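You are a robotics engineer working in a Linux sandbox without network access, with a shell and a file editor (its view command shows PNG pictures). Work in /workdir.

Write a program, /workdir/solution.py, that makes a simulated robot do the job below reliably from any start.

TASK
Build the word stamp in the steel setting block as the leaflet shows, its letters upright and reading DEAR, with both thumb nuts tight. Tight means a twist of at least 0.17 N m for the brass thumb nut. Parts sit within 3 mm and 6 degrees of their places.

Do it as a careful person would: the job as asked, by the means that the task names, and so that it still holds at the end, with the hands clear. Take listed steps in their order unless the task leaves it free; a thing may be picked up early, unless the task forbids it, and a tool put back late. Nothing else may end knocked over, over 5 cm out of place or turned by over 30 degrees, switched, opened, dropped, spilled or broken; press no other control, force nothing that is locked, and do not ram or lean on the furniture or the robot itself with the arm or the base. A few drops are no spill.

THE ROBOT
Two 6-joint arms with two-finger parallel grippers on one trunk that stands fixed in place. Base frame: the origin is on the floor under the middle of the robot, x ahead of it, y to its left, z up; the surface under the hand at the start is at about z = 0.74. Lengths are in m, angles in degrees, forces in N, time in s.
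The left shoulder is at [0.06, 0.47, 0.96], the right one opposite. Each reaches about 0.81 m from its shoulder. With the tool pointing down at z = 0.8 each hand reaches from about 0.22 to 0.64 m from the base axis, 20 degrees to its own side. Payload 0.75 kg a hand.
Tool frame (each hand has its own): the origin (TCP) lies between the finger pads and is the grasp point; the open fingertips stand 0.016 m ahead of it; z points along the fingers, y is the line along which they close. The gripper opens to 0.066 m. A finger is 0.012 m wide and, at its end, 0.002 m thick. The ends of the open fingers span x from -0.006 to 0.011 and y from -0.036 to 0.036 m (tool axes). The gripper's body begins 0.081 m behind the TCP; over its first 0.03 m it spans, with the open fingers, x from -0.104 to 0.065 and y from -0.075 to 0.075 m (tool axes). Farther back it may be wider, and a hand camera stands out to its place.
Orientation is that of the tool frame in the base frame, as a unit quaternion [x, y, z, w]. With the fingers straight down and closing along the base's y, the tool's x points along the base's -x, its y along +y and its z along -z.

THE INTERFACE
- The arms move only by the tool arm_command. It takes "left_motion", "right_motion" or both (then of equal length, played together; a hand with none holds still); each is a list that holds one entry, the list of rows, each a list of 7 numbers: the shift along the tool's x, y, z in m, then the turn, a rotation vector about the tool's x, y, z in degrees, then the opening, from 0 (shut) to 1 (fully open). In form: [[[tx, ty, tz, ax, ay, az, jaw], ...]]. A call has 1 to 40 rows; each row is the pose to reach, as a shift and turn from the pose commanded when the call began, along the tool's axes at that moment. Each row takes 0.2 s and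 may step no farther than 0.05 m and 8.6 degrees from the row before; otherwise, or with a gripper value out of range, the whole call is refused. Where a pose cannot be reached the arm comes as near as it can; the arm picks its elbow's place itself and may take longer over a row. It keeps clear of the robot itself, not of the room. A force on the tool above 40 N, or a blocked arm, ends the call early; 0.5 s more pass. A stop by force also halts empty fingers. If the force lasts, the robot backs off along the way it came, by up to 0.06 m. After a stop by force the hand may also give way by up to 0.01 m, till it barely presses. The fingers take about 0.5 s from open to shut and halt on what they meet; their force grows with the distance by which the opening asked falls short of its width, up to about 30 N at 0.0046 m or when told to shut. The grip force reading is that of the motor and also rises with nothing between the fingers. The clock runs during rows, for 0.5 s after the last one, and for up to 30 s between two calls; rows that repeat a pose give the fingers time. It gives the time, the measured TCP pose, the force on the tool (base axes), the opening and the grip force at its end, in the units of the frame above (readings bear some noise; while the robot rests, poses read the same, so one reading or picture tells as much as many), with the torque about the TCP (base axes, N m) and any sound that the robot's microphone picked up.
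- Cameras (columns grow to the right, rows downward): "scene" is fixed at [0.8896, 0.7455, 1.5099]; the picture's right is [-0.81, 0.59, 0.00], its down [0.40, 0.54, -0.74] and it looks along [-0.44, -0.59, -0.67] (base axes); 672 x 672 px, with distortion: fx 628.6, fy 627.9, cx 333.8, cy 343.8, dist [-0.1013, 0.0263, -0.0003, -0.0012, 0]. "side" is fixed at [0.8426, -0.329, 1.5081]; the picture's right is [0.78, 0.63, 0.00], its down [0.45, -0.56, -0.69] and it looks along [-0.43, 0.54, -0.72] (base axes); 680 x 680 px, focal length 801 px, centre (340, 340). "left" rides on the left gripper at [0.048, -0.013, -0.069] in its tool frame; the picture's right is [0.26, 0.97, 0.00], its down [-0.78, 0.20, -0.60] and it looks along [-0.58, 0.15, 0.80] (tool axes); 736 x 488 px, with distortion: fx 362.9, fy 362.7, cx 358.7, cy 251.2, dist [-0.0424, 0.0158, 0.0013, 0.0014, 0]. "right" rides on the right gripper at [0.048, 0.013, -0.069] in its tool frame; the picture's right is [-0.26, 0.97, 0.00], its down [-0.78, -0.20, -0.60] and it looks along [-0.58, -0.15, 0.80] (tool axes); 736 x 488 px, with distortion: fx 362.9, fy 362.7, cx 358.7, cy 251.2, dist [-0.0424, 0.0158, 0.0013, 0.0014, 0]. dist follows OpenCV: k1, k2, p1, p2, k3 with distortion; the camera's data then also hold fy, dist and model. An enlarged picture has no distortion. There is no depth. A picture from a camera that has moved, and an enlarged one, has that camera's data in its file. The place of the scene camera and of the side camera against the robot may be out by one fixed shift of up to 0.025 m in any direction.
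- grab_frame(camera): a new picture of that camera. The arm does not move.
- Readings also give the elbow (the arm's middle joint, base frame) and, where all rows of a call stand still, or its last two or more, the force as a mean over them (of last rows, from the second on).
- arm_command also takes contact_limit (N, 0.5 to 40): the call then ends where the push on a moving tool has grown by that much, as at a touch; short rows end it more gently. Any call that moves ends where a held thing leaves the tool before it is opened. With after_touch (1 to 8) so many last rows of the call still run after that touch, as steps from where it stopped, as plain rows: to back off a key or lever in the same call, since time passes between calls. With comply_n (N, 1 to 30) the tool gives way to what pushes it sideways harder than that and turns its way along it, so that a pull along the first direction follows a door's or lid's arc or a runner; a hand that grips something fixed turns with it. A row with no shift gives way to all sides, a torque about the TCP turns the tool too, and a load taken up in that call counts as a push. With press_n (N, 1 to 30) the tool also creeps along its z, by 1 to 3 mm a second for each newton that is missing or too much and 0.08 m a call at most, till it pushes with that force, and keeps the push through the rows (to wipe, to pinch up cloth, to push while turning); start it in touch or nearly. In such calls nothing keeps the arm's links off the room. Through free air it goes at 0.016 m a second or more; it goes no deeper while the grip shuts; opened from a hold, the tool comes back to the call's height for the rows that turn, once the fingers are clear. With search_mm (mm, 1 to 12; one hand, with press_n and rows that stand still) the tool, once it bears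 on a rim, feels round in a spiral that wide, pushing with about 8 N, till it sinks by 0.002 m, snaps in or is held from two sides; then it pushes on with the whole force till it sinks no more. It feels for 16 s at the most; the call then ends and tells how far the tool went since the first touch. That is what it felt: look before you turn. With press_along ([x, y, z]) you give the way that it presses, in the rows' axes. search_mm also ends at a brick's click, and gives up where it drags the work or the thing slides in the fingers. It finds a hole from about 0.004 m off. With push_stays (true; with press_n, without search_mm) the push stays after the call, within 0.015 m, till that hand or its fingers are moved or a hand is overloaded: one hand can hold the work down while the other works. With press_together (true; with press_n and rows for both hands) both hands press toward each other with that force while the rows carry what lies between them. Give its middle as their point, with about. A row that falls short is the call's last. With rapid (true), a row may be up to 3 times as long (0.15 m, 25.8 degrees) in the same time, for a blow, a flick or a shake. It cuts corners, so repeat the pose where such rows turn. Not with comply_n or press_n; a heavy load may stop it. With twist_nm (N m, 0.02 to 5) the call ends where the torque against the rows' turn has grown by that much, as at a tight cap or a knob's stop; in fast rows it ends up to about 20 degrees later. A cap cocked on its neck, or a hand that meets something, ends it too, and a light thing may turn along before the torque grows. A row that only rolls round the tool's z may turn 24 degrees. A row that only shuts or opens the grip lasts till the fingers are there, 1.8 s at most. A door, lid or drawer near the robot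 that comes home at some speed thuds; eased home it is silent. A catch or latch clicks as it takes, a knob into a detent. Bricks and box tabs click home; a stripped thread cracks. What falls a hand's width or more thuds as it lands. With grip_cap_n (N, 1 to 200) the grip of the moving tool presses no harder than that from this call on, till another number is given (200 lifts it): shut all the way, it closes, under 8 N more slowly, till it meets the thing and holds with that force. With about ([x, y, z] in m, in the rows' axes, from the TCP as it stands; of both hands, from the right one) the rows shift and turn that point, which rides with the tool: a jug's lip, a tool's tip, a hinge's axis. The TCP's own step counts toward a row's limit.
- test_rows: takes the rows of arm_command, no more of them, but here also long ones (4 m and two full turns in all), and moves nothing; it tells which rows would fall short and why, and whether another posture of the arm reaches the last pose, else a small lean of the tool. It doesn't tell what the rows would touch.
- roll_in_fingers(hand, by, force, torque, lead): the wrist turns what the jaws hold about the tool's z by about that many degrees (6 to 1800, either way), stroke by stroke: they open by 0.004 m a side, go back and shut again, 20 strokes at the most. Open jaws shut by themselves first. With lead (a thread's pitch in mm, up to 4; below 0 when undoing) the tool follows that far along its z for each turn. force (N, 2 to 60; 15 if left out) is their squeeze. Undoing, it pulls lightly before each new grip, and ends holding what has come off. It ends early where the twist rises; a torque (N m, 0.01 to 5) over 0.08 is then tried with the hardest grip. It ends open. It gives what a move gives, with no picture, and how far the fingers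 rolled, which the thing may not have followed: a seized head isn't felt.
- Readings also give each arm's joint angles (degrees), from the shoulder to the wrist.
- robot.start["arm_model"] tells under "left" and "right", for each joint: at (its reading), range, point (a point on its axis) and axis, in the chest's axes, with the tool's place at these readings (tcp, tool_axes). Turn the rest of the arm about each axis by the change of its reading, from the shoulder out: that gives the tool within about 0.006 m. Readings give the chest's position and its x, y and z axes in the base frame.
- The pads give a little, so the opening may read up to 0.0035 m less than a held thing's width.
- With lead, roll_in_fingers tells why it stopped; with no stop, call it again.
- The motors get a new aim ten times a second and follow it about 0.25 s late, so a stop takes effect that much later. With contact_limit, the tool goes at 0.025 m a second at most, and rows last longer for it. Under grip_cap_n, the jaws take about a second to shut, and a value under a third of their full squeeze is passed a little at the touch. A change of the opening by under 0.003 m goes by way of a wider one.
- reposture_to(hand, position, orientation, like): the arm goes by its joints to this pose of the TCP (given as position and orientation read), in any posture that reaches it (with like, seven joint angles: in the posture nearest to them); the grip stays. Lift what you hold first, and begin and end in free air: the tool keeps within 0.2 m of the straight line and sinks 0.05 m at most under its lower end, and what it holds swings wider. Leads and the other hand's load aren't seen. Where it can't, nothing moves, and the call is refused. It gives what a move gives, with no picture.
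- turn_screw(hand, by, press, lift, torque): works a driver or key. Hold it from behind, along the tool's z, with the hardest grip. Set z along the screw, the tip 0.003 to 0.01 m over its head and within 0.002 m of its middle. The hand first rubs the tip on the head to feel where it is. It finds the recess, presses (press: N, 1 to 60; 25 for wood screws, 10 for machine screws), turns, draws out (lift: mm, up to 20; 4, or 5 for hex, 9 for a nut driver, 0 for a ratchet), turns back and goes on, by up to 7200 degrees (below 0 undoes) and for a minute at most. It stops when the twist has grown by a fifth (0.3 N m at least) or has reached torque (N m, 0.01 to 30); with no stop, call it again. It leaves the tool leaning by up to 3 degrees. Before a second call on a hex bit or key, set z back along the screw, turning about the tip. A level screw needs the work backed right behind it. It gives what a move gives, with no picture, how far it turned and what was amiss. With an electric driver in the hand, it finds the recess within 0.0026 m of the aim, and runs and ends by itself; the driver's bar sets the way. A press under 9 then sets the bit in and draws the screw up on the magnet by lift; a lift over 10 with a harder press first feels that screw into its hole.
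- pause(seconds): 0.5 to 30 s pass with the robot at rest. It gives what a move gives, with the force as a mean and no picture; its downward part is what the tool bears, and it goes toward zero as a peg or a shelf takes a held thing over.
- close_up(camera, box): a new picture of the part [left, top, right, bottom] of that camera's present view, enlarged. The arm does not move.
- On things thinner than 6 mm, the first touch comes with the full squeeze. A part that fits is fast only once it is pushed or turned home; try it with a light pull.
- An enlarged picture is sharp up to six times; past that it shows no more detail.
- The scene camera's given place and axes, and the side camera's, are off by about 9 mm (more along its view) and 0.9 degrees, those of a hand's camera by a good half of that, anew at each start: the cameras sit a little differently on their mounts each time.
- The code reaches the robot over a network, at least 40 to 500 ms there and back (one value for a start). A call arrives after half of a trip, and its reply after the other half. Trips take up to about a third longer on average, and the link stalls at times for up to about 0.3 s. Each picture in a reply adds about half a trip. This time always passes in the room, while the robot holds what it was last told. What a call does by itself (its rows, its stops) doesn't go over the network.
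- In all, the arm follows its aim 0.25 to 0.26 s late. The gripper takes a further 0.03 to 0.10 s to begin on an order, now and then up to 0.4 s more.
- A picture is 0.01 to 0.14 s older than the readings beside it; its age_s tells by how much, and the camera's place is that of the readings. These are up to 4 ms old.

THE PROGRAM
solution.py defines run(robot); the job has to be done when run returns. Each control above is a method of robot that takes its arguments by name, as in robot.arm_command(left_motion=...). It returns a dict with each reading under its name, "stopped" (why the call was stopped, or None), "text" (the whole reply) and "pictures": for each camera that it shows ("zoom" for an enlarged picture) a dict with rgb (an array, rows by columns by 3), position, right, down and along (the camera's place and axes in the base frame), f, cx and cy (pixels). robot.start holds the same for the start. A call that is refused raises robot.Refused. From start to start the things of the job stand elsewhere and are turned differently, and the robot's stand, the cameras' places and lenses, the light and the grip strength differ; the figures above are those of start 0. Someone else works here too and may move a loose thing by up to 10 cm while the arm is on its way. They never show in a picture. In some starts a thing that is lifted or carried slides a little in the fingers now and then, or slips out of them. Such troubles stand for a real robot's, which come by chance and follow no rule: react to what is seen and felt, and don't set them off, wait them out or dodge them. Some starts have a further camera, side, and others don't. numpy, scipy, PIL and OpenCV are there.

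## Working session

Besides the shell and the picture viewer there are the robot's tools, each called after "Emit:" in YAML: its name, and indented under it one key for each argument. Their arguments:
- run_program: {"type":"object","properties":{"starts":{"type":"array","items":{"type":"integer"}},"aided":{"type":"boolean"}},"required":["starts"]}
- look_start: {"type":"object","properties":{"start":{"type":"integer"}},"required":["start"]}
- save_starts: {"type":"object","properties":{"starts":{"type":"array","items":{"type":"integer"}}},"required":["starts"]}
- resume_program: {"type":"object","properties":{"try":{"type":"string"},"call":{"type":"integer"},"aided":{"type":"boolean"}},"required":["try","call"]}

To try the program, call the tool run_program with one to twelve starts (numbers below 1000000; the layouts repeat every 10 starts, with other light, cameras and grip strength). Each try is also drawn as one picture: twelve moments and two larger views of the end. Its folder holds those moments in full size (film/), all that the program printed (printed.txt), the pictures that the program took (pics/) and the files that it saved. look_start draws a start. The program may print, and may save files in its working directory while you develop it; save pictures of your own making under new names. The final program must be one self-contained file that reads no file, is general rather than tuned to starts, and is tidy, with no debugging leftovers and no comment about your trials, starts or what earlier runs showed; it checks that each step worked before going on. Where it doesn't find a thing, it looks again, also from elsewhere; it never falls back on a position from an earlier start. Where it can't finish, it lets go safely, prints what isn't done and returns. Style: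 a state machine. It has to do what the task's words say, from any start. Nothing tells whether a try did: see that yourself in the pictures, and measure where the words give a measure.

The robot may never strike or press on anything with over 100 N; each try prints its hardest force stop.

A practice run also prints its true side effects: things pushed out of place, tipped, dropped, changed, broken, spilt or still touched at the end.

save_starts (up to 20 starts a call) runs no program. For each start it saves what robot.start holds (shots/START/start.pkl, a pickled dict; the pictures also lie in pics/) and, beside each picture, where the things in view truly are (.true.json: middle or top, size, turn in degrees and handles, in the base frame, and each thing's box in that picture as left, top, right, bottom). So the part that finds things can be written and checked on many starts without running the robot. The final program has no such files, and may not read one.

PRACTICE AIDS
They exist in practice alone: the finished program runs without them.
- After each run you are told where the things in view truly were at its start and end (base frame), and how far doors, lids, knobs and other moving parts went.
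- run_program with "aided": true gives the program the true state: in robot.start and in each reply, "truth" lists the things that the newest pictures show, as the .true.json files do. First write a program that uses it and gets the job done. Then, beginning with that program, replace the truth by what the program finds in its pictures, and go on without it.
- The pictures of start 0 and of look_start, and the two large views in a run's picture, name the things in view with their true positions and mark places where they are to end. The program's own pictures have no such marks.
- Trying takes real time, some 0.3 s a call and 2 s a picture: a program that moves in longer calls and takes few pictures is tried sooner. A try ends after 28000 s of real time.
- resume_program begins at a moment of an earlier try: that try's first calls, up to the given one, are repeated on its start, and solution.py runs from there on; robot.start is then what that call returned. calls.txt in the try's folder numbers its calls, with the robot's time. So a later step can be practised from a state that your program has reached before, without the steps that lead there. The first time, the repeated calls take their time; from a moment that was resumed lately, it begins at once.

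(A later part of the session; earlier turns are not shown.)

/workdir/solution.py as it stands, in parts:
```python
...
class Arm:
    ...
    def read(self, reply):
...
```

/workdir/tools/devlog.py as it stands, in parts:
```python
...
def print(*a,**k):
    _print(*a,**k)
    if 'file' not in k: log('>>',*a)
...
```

View /workdir/view/051_word.png

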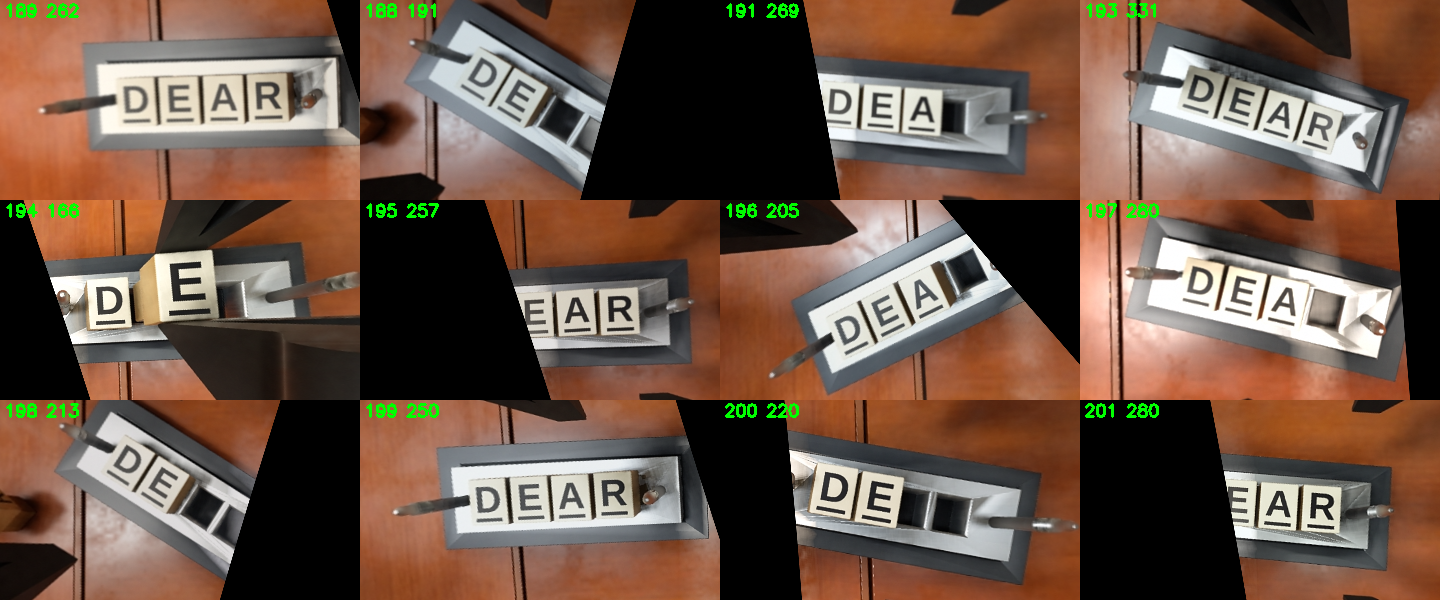

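```bash
cd /workdir && wc -l solution.py && awk 'length>120' solution.py | wc -l && python -m pyflakes solution.py 2>&1 | head; ls; ls runs | tail -15
```

```text
2334 solution.py
0
python3.13: No module named pyflakes
exp
pics
runs
shots
solution.py
solution_046.py
src
src_033
src_040
src_041
src_042
src_043
src_044
src_045
src_046
src_048
src_051
start0
tools
view
048_start192
049_start181
050_start181
051_start188
051_start189
051_start191
051_start193
051_start194
051_start195
051_start196
051_start197
051_start198
051_start199
051_start200
051_start201
```

```bash
cd /workdir && sed -n 1,420p solution.py
```

```text
"""Builds the word stamp DEAR in the setting block: frame, letters, handle, and two thumb nuts turned tight.

The hand cameras find the parts by their edges. One filter keeps the parts' poses together with the errors of the
arms and cameras. Job is the state machine; Hands holds the skills that it calls, and Arm leads one arm.
"""
import copy
import enum
import itertools

import cv2
import numpy as np
from scipy.spatial import ConvexHull
from scipy.spatial.transform import Rotation

MM = 1e-3
UP = np.array([0.0, 0.0, 1.0])


# ---------------------------------------------------------------- geometry

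def pose(rot=None, at=(0, 0, 0)):
    out = np.eye(4)
    if rot is not None:
        out[:3, :3] = rot
    out[:3, 3] = at
    return out


def shift(x=0.0, y=0.0, z=0.0):
    return pose(None, (x, y, z))


def rotation(vector):
    return cv2.Rodrigues(np.asarray(vector, float))[0]


def rotvec(rot):
    return Rotation.from_matrix(rot[:3, :3]).as_rotvec()


def turn(axis, degrees):
    return pose(rotation(np.eye(3)['xyz'.index(axis)] * np.radians(degrees)))


def inv(t):
    return pose(t[:3, :3].T, -t[:3, :3].T @ t[:3, 3])


def apply(t, points):
    return np.asarray(points, float) @ t[:3, :3].T + t[:3, 3]


def unit(v):
    v = np.asarray(v, float)
    return v / np.maximum(np.linalg.norm(v, axis=-1, keepdims=True), 1e-12)


def wrap(degrees, period=360.0):
    return (degrees + period / 2) % period - period / 2


def yaw_of(t):
    return np.degrees(np.arctan2(t[1, 0] - t[0, 1], t[0, 0] + t[1, 1]))


def angle_between(a, b):
    return np.degrees(np.arccos(np.clip(unit(a) @ unit(b), -1, 1)))


def step_of(t):
    """A pose as six numbers: shift and rotation vector."""
    return np.r_[t[:3, 3], rotvec(t)]


def pose_of(step):
    return pose(rotation(step[3:]), step[:3])


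def adjoint(t):
    """Carries a small shift and turn from the frame t into the frame that t is given in."""
    rot = t[:3, :3]
    return np.block([[rot, np.cross(t[:3, 3], rot.T).T], [np.zeros((3, 3)), rot]])


def spread(mm, degrees):
    """The covariance of a pose from its standard errors along and about the three axes."""
    return np.diag(np.r_[np.ones(3) * mm * MM, np.ones(3) * np.radians(degrees)] ** 2)


class Solid:
    """A convex body."""

    BEVELS = unit([d for d in itertools.product((-2, -1, 0, 1, 2), repeat=3) if 2 in np.abs(d)])

    def __init__(self, points):
        self.points = np.asarray(points, float)
        self.low, self.high = self.points.min(axis=0), self.points.max(axis=0)
        self.planes = np.unique(np.round(ConvexHull(self.points).equations, 6), axis=0)
        self.fence = np.vstack([self.planes, np.c_[self.BEVELS, -(self.points @ self.BEVELS.T).max(axis=0)]])

    def distance(self, points):
        return (points @ self.fence[:, :3].T + self.fence[:, 3]).max(axis=-1)

    def skin(self, spacing):
        """Points all over the surface."""
        points = []
        for a, b, c in self.points[ConvexHull(self.points).simplices]:
            n = int(np.linalg.norm([b - a, c - b, a - c], axis=1).max() / spacing) + 1
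            points += [a + ((b - a) * i + (c - a) * j) / n for i in range(n + 1) for j in range(n + 1 - i)]
        points = np.array(points)
        return np.vstack([self.points, points[np.unique(np.round(points / spacing), axis=0, return_index=True)[1]]])

    def hides(self, eye, points, margin):
        """Which of the points lie behind the body, grown by margin, as seen from eye."""
        at_eye = self.planes[:, :3] @ eye + self.planes[:, 3] - margin
        rate = self.planes[:, :3] @ (points - eye).T + 1e-12
        cross = -at_eye[:, None] / rate
        return np.where(rate < 0, cross, 0).max(axis=0) < np.where(rate > 0, np.minimum(cross, 1), 1).min(axis=0)


def hull(points):
    return Solid(np.array(points, float) * MM)


def box(x0, x1, y0, y1, z0, z1):
    return hull(list(itertools.product((x0, x1), (y0, y1), (z0, z1))))


def drum(x, *rings):
    """An upright round body at x through rings (z, radius)."""
    around = np.linspace(0, 2 * np.pi, 12, endpoint=False)
    return hull([(x + r * np.cos(a), r * np.sin(a), z) for z, r in rings for a in around])


def outline(corners, z):
    """The closed chain of edges through corners (x, y) at height z."""
    points = [(x, y, z) for x, y in corners]
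    return [(points[i - 1], points[i]) for i in range(len(points))]


def rectangle(length, width, z, x=0.0):
    return outline([(x + i * length / 2, j * width / 2) for i, j in ((-1, -1), (1, -1), (1, 1), (-1, 1))], z)


def uprights(length, width, z0, z1):
    return [((i * length / 2, j * width / 2, z0), (i * length / 2, j * width / 2, z1))
            for i in (-1, 1) for j in (-1, 1)]


class Shape:
    """What a camera can see of a part, given in mm, with the origin in the middle of its foot.

    lines: straight edges; rings: level circles (x, z, radius); rods: upright round bodies whose
    flanks show (x, radius, z0, z1); balls: (z, radius); solids: convex bodies that hide edges.
    """

    def __init__(self, lines=(), rings=(), rods=(), balls=(), solids=()):
        self.lines = np.array(lines, float).reshape(-1, 2, 3) * MM
        self.rings, self.rods, self.balls = (np.array(v, float) * MM for v in (rings, rods, balls))
        self.solids = list(solids)

    def pieces(self, eye, length):
        """The edges as seen from eye, cut into pieces of about this length: middles and half spans."""
        lines = list(self.lines)
        for x, radius, z0, z1 in self.rods:
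            toward = eye[:2] - (x, 0)
            opening = np.arccos(min(1.0, radius / max(np.linalg.norm(toward), 1e-9)))
            for a in np.arctan2(toward[1], toward[0]) + np.array([opening, -opening]):
                lines.append(np.array([(x + radius * np.cos(a), radius * np.sin(a), z) for z in (z0, z1)]))
        circles = [(np.array([x, 0, z]), radius, np.eye(3)[0], np.eye(3)[1]) for x, z, radius in self.rings]
        for z, radius in self.balls:
            toward = eye - (0, 0, z)
            sine = radius / np.linalg.norm(toward)
            across = unit(np.cross(toward, (0.3, 0.9, 0.1)))
            circles.append(((0, 0, z) + toward * sine ** 2, radius * np.sqrt(1 - sine ** 2),
                            across, np.cross(unit(toward), across)))
        middles, spans = [], []
        for a, b in lines:
            count = max(1, int(round(np.linalg.norm(b - a) / length)))
            middles.append(a + (b - a) * ((np.arange(count) + 0.5) / count)[:, None])
            spans.append(np.tile((b - a) / count * 0.36, (count, 1)))
        for centre, radius, e1, e2 in circles:
            count = max(10, int(round(2 * np.pi * radius / length)))
            a = np.linspace(0, 2 * np.pi, count, endpoint=False)[:, None]
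            middles.append(centre + radius * (np.cos(a) * e1 + np.sin(a) * e2))
            spans.append(radius * min(0.12, 2.2 / count) * (np.cos(a) * e2 - np.sin(a) * e1))
        return np.vstack(middles), np.vstack(spans)


class Toppled:
    """A shape turned about x so that its top falls toward y, with its point at height middle (mm) over the origin."""

    def __init__(self, shape, angle, middle, height):
        self.shape, self.lie = shape, shift(z=height * MM) @ turn('x', -angle) @ shift(z=-middle * MM)
        self.solids = [Solid(apply(self.lie, solid.points)) for solid in shape.solids]

    def pieces(self, eye, length):
        middles, spans = self.shape.pieces(apply(inv(self.lie), eye), length)
        return apply(self.lie, middles), spans @ self.lie[:3, :3].T


# ---------------------------------------------------------------- pictures and edge fitting

class Picture:
    """One picture with its lens. Points are given in the camera's own frame."""

    def __init__(self, data):
        self.rgb = np.asarray(data['rgb'], np.float32)
        self.height, self.width = self.rgb.shape[:2]
        self.f = np.array([data['f'], data.get('fy', data['f'])], float)
        self.centre = np.array([data['cx'], data['cy']], float) - 0.5
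        self.dist = np.array(data.get('dist', np.zeros(5)), float)
        axes = np.array([data['right'], data['down'], data['along']], float).T
        self.given = pose(Rotation.from_matrix(axes).as_matrix(), data['position'])
        self.smooth = cv2.GaussianBlur(self.rgb, (0, 0), 0.6)

    def pixels(self, points):
        depth = np.maximum(points[..., 2], 1e-4)
        x, y = points[..., 0] / depth, points[..., 1] / depth
        k1, k2, p1, p2, k3 = self.dist.tolist()
        r2 = np.minimum(x * x + y * y, 2.5)
        gain = 1 + r2 * (k1 + r2 * (k2 + r2 * k3))
        u = x * gain + 2 * p1 * x * y + p2 * (r2 + 2 * x * x)
        v = y * gain + 2 * p2 * x * y + p1 * (r2 + 2 * y * y)
        return np.stack([u, v], axis=-1) * self.f + self.centre

    def inside(self, pixels, margin=3):
        u, v = pixels[..., 0], pixels[..., 1]
        return (u > margin) & (u < self.width - 1 - margin) & (v > margin) & (v < self.height - 1 - margin)

    def sample(self, pixels, image=None):
        grid = np.asarray(pixels, np.float32)
        flat = grid.reshape(grid.shape[0], -1, 2)
        image = self.smooth if image is None else image
        out = cv2.remap(image, flat, None, cv2.INTER_LINEAR, borderMode=cv2.BORDER_REPLICATE)
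        return out.reshape(grid.shape[:-1] + image.shape[2:])


def directions(image, blur):
    """For each pixel the direction of its edge as a doubled angle, of length 1 on a clear edge."""
    soft = cv2.GaussianBlur(image, (0, 0), max(0.6, blur / 2))
    add = np.ones((1, 3))
    gain = (max(1.0, blur / 1.5) / 4 / (25 + 0.12 * cv2.transform(soft, add))) ** 2
    gx, gy = cv2.Sobel(soft, -1, 1, 0), cv2.Sobel(soft, -1, 0, 1)
    xx, yy, xy = (cv2.transform(a * b, add) * gain for a, b in ((gx, gx), (gy, gy), (gx, gy)))
    total = xx + yy + 0.04
    return cv2.GaussianBlur(cv2.merge([(xx - yy) / total, 2 * xy / total]), (0, 0), blur)


def doubled(along):
    """The doubled angle of the normal to edges that run along these directions."""
    t = unit(along)
    return np.c_[t[:, 1] ** 2 - t[:, 0] ** 2, -2 * t[:, 0] * t[:, 1]]


def unhidden(points, bodies):
    """Which points (camera frame) are behind none of bodies: (solids, pose in the camera, margin)."""
    seen = points[:, 2] > 0.01
    for solids, place, margin in bodies:
        back = inv(place)
        local = apply(back, points)
        for solid in solids:
            seen &= ~solid.hides(back[:3, 3], local, margin)
    return seen


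class Edges:
    """The visible edge pieces of a shape at a guessed pose, and the steps in the picture near each."""

    def __init__(self, picture, shape, place, others, reach, piece_px=11):
        self.picture = picture
        eye = inv(place)[:3, 3]
        length = np.clip(piece_px * np.linalg.norm(eye - (0, 0, 0.015)) / picture.f[0], 1.5 * MM, 8 * MM)
        middles, spans = shape.pieces(eye, length)
        facing = unhidden(apply(place, middles), [(shape.solids, place, -0.3 * MM)])
        self.possible = facing.sum()
        ends = [apply(place, middles + k * spans) for k in (-1, 1)]
        first, last = picture.pixels(ends[0]), picture.pixels(ends[1])
        keep = picture.inside(first) & picture.inside(last) & (np.linalg.norm(last - first, axis=1) > 1.5)
        keep &= facing & unhidden(ends[0], others) & unhidden(ends[1], others)
        self.points = middles[keep]
        self.count, self.extent = len(self.points), len(self.points) * length
        if not self.count:
            return
        self.origin = picture.pixels(apply(place, self.points))
        self.half = half = (last - first)[keep] / 2
        self.normal = unit(half[:, ::-1] * (1, -1))
        self.offsets = np.arange(-reach, reach + 0.25, 0.5)
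        wide = np.arange(-reach - 1, reach + 1.25, 0.5)
        grid = (self.origin[:, None, None] + wide[None, :, None, None] * self.normal[:, None, None]
                + np.linspace(-1, 1, 7)[None, None, :, None] * half[:, None, None])
        profile = picture.sample(grid).mean(axis=2)
        step = np.linalg.norm(profile[:, 4:] - profile[:, :-4], axis=2)
        self.step = step / (25 + 0.35 * (profile[:, 4:] + profile[:, :-4]).mean(axis=2) / 2)
        middle, before, after = self.step[:, 1:-1], self.step[:, :-2], self.step[:, 2:]
        peak = (middle > before) & (middle >= after) & (middle > 0.08)
        self.strength = np.where(peak, middle / (middle + 0.35), 0)
        bend = np.minimum(before - 2 * middle + after, -1e-6)
        self.peaks = self.offsets[1:-1] + 0.5 * np.clip(0.5 * (before - after) / bend, -1, 1)

    def moved(self, points):
        """How far along their normals the pieces lie from where they were sought (camera frame)."""
        return ((self.picture.pixels(points) - self.origin) * self.normal).sum(axis=-1)

    def rates(self, place):
        """Pixels along the normals for each of the six small moves of the shape in its own frame."""
        now = self.moved(apply(place, self.points))
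        return np.stack([(self.moved(apply(place @ pose_of(d), self.points)) - now) / 1e-5
                         for d in np.eye(6) * 1e-5], axis=1), now

    def match(self, now, sigma):
        """For each piece the way to the likeliest step in the picture, and its weight."""
        gap = self.peaks - now[:, None]
        score = self.strength / (1 + (gap / sigma) ** 2) ** 2
        best = score.argmax(axis=1)
        rows = np.arange(self.count)
        return gap[rows, best], score[rows, best]


def hunt(picture, shape, place, cov, others):
    """The pose near place whose edges lie best on the picture's, from a cloud of tries that shrinks."""
    edges = Edges(picture, shape, place, others, 2, piece_px=9)
    if edges.count < 8:
        return place
    pick = np.linspace(0, edges.count - 1, min(edges.count, 140)).astype(int)
    points, normals, origin = edges.points[pick], doubled(edges.half[pick]), edges.origin[pick]
    root = np.linalg.cholesky(cov)
    levers = np.array([((d[:3] + np.cross(d[3:], points)) @ place[:3, :3].T).ravel() for d in np.eye(6)])

    def project(tries):
        moved = (tries @ root.T @ levers).reshape(len(tries), -1, 3) + apply(place, points)
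        return picture.pixels(moved.astype(np.float32))

    random = np.random.default_rng(0)
    tries = np.vstack([np.zeros(6), random.standard_normal((3000, 6)) * 1.3])
    scatter = np.sqrt(((project(tries[:100]) - origin) ** 2).sum(axis=2).mean())
    width = 1.3
    while scatter > 2.5:
        field = directions(picture.rgb, min(max(1.0, scatter / 6), 6.0))
        pixels = project(tries)
        found = picture.sample(pixels, field) * picture.inside(pixels)[..., None]
        score = found.reshape(len(tries), -1) @ normals.ravel() / len(points)
        best = tries[np.argsort(0.002 * (tries ** 2).sum(axis=1) - score)[:30]]
        scatter, width = scatter / 2.2, width / 2.2
        tries = np.vstack([best, np.repeat(best, 50, axis=0) + random.standard_normal((1500, 6)) * width])
    return place @ pose_of(root @ tries[0])


class Sight:
    """The pose of a shape in a picture, fitted to its edges from start under a prior (place, cov).

    extent is the length of its visible edges and score the share of them that were found; weakest is that share
    among the edges along it or among those across it, whichever is less. The picture alone asks for the move d
    from self.place that makes d'.info.d / 2 - pull.d smallest.
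    """

    def __init__(self, picture, shape, place, cov, start, others):
        self.place, self.score, self.weakest = start, 0.0, 0.0
        firmness = np.linalg.inv(cov)
        for reach, sigma in ((9, 3.5), (6, 2.0), (4, 1.0), (3, 0.8)):
            edges = Edges(picture, shape, self.place, others, reach)
            if edges.count < 8:
                return
            rates, now = edges.rates(self.place)
            off, move = step_of(inv(place) @ self.place), np.zeros(6)
            for _ in range(5):
                gap, weight = edges.match(now + rates @ move, sigma)
                self.info = rates.T @ (rates * weight[:, None]) * 3
                ask = rates.T @ (weight * gap) * 3 - firmness @ (off + move)
                move += np.linalg.solve(self.info + firmness, ask)
            self.place = self.place @ pose_of(move)
        self.pull = firmness @ (off + move)
        found, across = (np.abs(gap) < 1.2) & (weight > 0.1), unit(rates[:, :2]) ** 2
        self.score, self.extent = found.mean(), edges.extent
        self.weakest = ((found @ across + 3 * self.score) / (across.sum(axis=0) + 3)).min()


def level_grid(picture, table, xs, ys, level):
    """A grid at this level over the plane table: its points (camera frame), their pixels and which of them show."""
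    grid = apply(table, np.dstack([*np.meshgrid(xs, ys), np.full((len(ys), len(xs)), level)]))
    pixels = picture.pixels(grid)
    return grid, pixels, picture.inside(pixels) & (grid[..., 2] > 0.4 * np.linalg.norm(grid, axis=2))


def peaks(response, least, apart):
    """The rows and columns of the peaks over least, the highest first and so many cells apart."""
    while response.max() > least:
        row, column = np.unravel_index(response.argmax(), response.shape)
        yield row, column
        cv2.circle(response, (int(column), int(row)), int(apart), 0, -1)


def scan_edges(picture, look, table, bounds, others, keep):
    """Likely poses (camera frame) of a part that stands on the plane table, within bounds of it.

    The picture is laid flat at the height of the part's face, and the face's edges are tried there.
    """
    grain = look.grain * MM
    middles, spans = look.shape.pieces(UP, grain)
    flat = (np.abs(middles[:, 2] - look.face * MM) < 1.5 * MM) & (spans[:, 2] == 0)
    middles, spans = middles[flat, :2] / grain, spans[flat, :2]
    half = int(np.linalg.norm(middles, axis=1).max()) + 2
    xs, ys = (np.arange(low - half * grain, high + half * grain, grain) for low, high in bounds)
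    grid, pixels, seen = level_grid(picture, table, xs, ys, look.face * MM)
    sparse = grid[::4, ::4]
    free = unhidden(sparse.reshape(-1, 3), others).reshape(sparse.shape[:2]).astype(np.uint8)
    seen &= cv2.resize(cv2.erode(free, None), None, fx=4, fy=4)[:len(ys), :len(xs)] > 0
    if not seen.any():
        return []
    rows, columns = np.nonzero(seen)
    top, left = max(rows.min() - 2 * half, 0), max(columns.min() - 2 * half, 0)
    crop = np.s_[top:rows.max() + 2 * half + 1, left:columns.max() + 2 * half + 1]
    shrink = grain * picture.f[0] / np.median(np.linalg.norm(grid[seen], axis=1))
    source = cv2.GaussianBlur(picture.rgb, (0, 0), max(0.3, 0.4 * shrink))
    field = directions(picture.sample(pixels[crop], source), 0.8) * seen[crop][..., None]
    best = best_yaw = None
    for yaw in look.yaws:
        rot = turn('z', yaw)[:2, :2]
        cells = np.rint(middles @ rot.T).astype(int) + half
        stencil = np.zeros((2 * half + 1, 2 * half + 1, 2), np.float32)
```

```bash
cd /workdir && python - <<'E'
import ast,re,collections
src=open('solution.py').read()
t=ast.parse(src)
words=collections.Counter(re.findall(r'[A-Za-z_][A-Za-z_0-9]*',src))
for n in ast.walk(t):
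    if isinstance(n,(ast.FunctionDef,ast.ClassDef)) and words[n.name]<2 and not n.name.startswith('__'): print('def',n.name,n.lineno)
    if isinstance(n,ast.Name) and isinstance(n.ctx,ast.Store) and words[n.id]<2: print('name',n.id,n.lineno)
    if isinstance(n,ast.Attribute) and isinstance(n.ctx,ast.Store) and words[n.attr]<2: print('attr',n.attr,n.lineno)
for f in ast.walk(t):
    if isinstance(f,ast.FunctionDef):
        loads={n.id for n in ast.walk(f) if isinstance(n,ast.Name) and isinstance(n.ctx,ast.Load)}
        for n in ast.walk(f):
            if isinstance(n,ast.Name) and isinstance(n.ctx,ast.Store) and n.id not in loads and n.id!='_': print('unused local',f.name,n.id,n.lineno)
        for a in f.args.args:
            if a.arg not in loads and a.arg!='self': print('unused arg',f.name,a.arg,f.lineno)
E
grep -n "open(\|truth\|pickle\|imwrite\|#" solution.py | head -60; grep -n "print(" solution.py; diff -r src src_051 && echo same
```

```text
def survey 2112
def choose 2172
def verify 2269
def screw 2288
def inspect 2306
def recover 2315
def retreat 2321
unused arg grey _ 544
unused arg red _ 553
unused arg brass _ 562
19:# ---------------------------------------------------------------- geometry
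202:# ---------------------------------------------------------------- pictures and edge fitting
444:# ---------------------------------------------------------------- kinematics
496:# ---------------------------------------------------------------- the parts (mm)
738:    # Where it lies right beside something, it is taken by its free wall, with one finger in a window.
759:    # The first lean brings the wrist's middle over the stud, so that screwing moves the wrist's joints alone.
783:# ---------------------------------------------------------------- what is known
926:# ---------------------------------------------------------------- looking
997:        # A long part that has moved lengthwise still shows its long edges in their places, but no others.
1140:# ---------------------------------------------------------------- moving
1318:# ---------------------------------------------------------------- planning
1557:# ---------------------------------------------------------------- skills
1618:    # ---- going about
1686:    # ---- looking
1723:    # ---- fine moves
1758:    # ---- pick and place
1885:    # ---- screwing
1973:            # Fingers that sit deep are pressed no deeper, lest they rub on the plate.
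1991:# ---------------------------------------------------------------- the job
2018:        # One nut alone would lever the plate up, so both go down before either is tightened.
2053:    # ---- finding the parts
2129:    # ---- choosing the next move
2209:    # ---- handling
2238:        # Feeling round with a long part that is half in would drag the block, so those are aimed anew first.
2256:            # Beside its stud a nut couldn't stand this near to it. Lifting it would lift the whole stamp.
2297:        # A nut that still had some way to go may have eased the other one, or merely met a rough spot.
2298:        # So each has to take the twist at once, from a fresh grip.
2304:    # ---- ending
1985:                    print(f'The twist on the {move.part} reads {max(felt):.2f} N m, after {loose} loose degrees.')
2035:                print(f'{state.name.lower()}: {trouble}')
2042:            print(f'Not done: the {part} is not {work.value}.')
2047:        print(f'The {part} is {work.value}.')
2240:            print(f'The {move.part} did not go in.')
same
```

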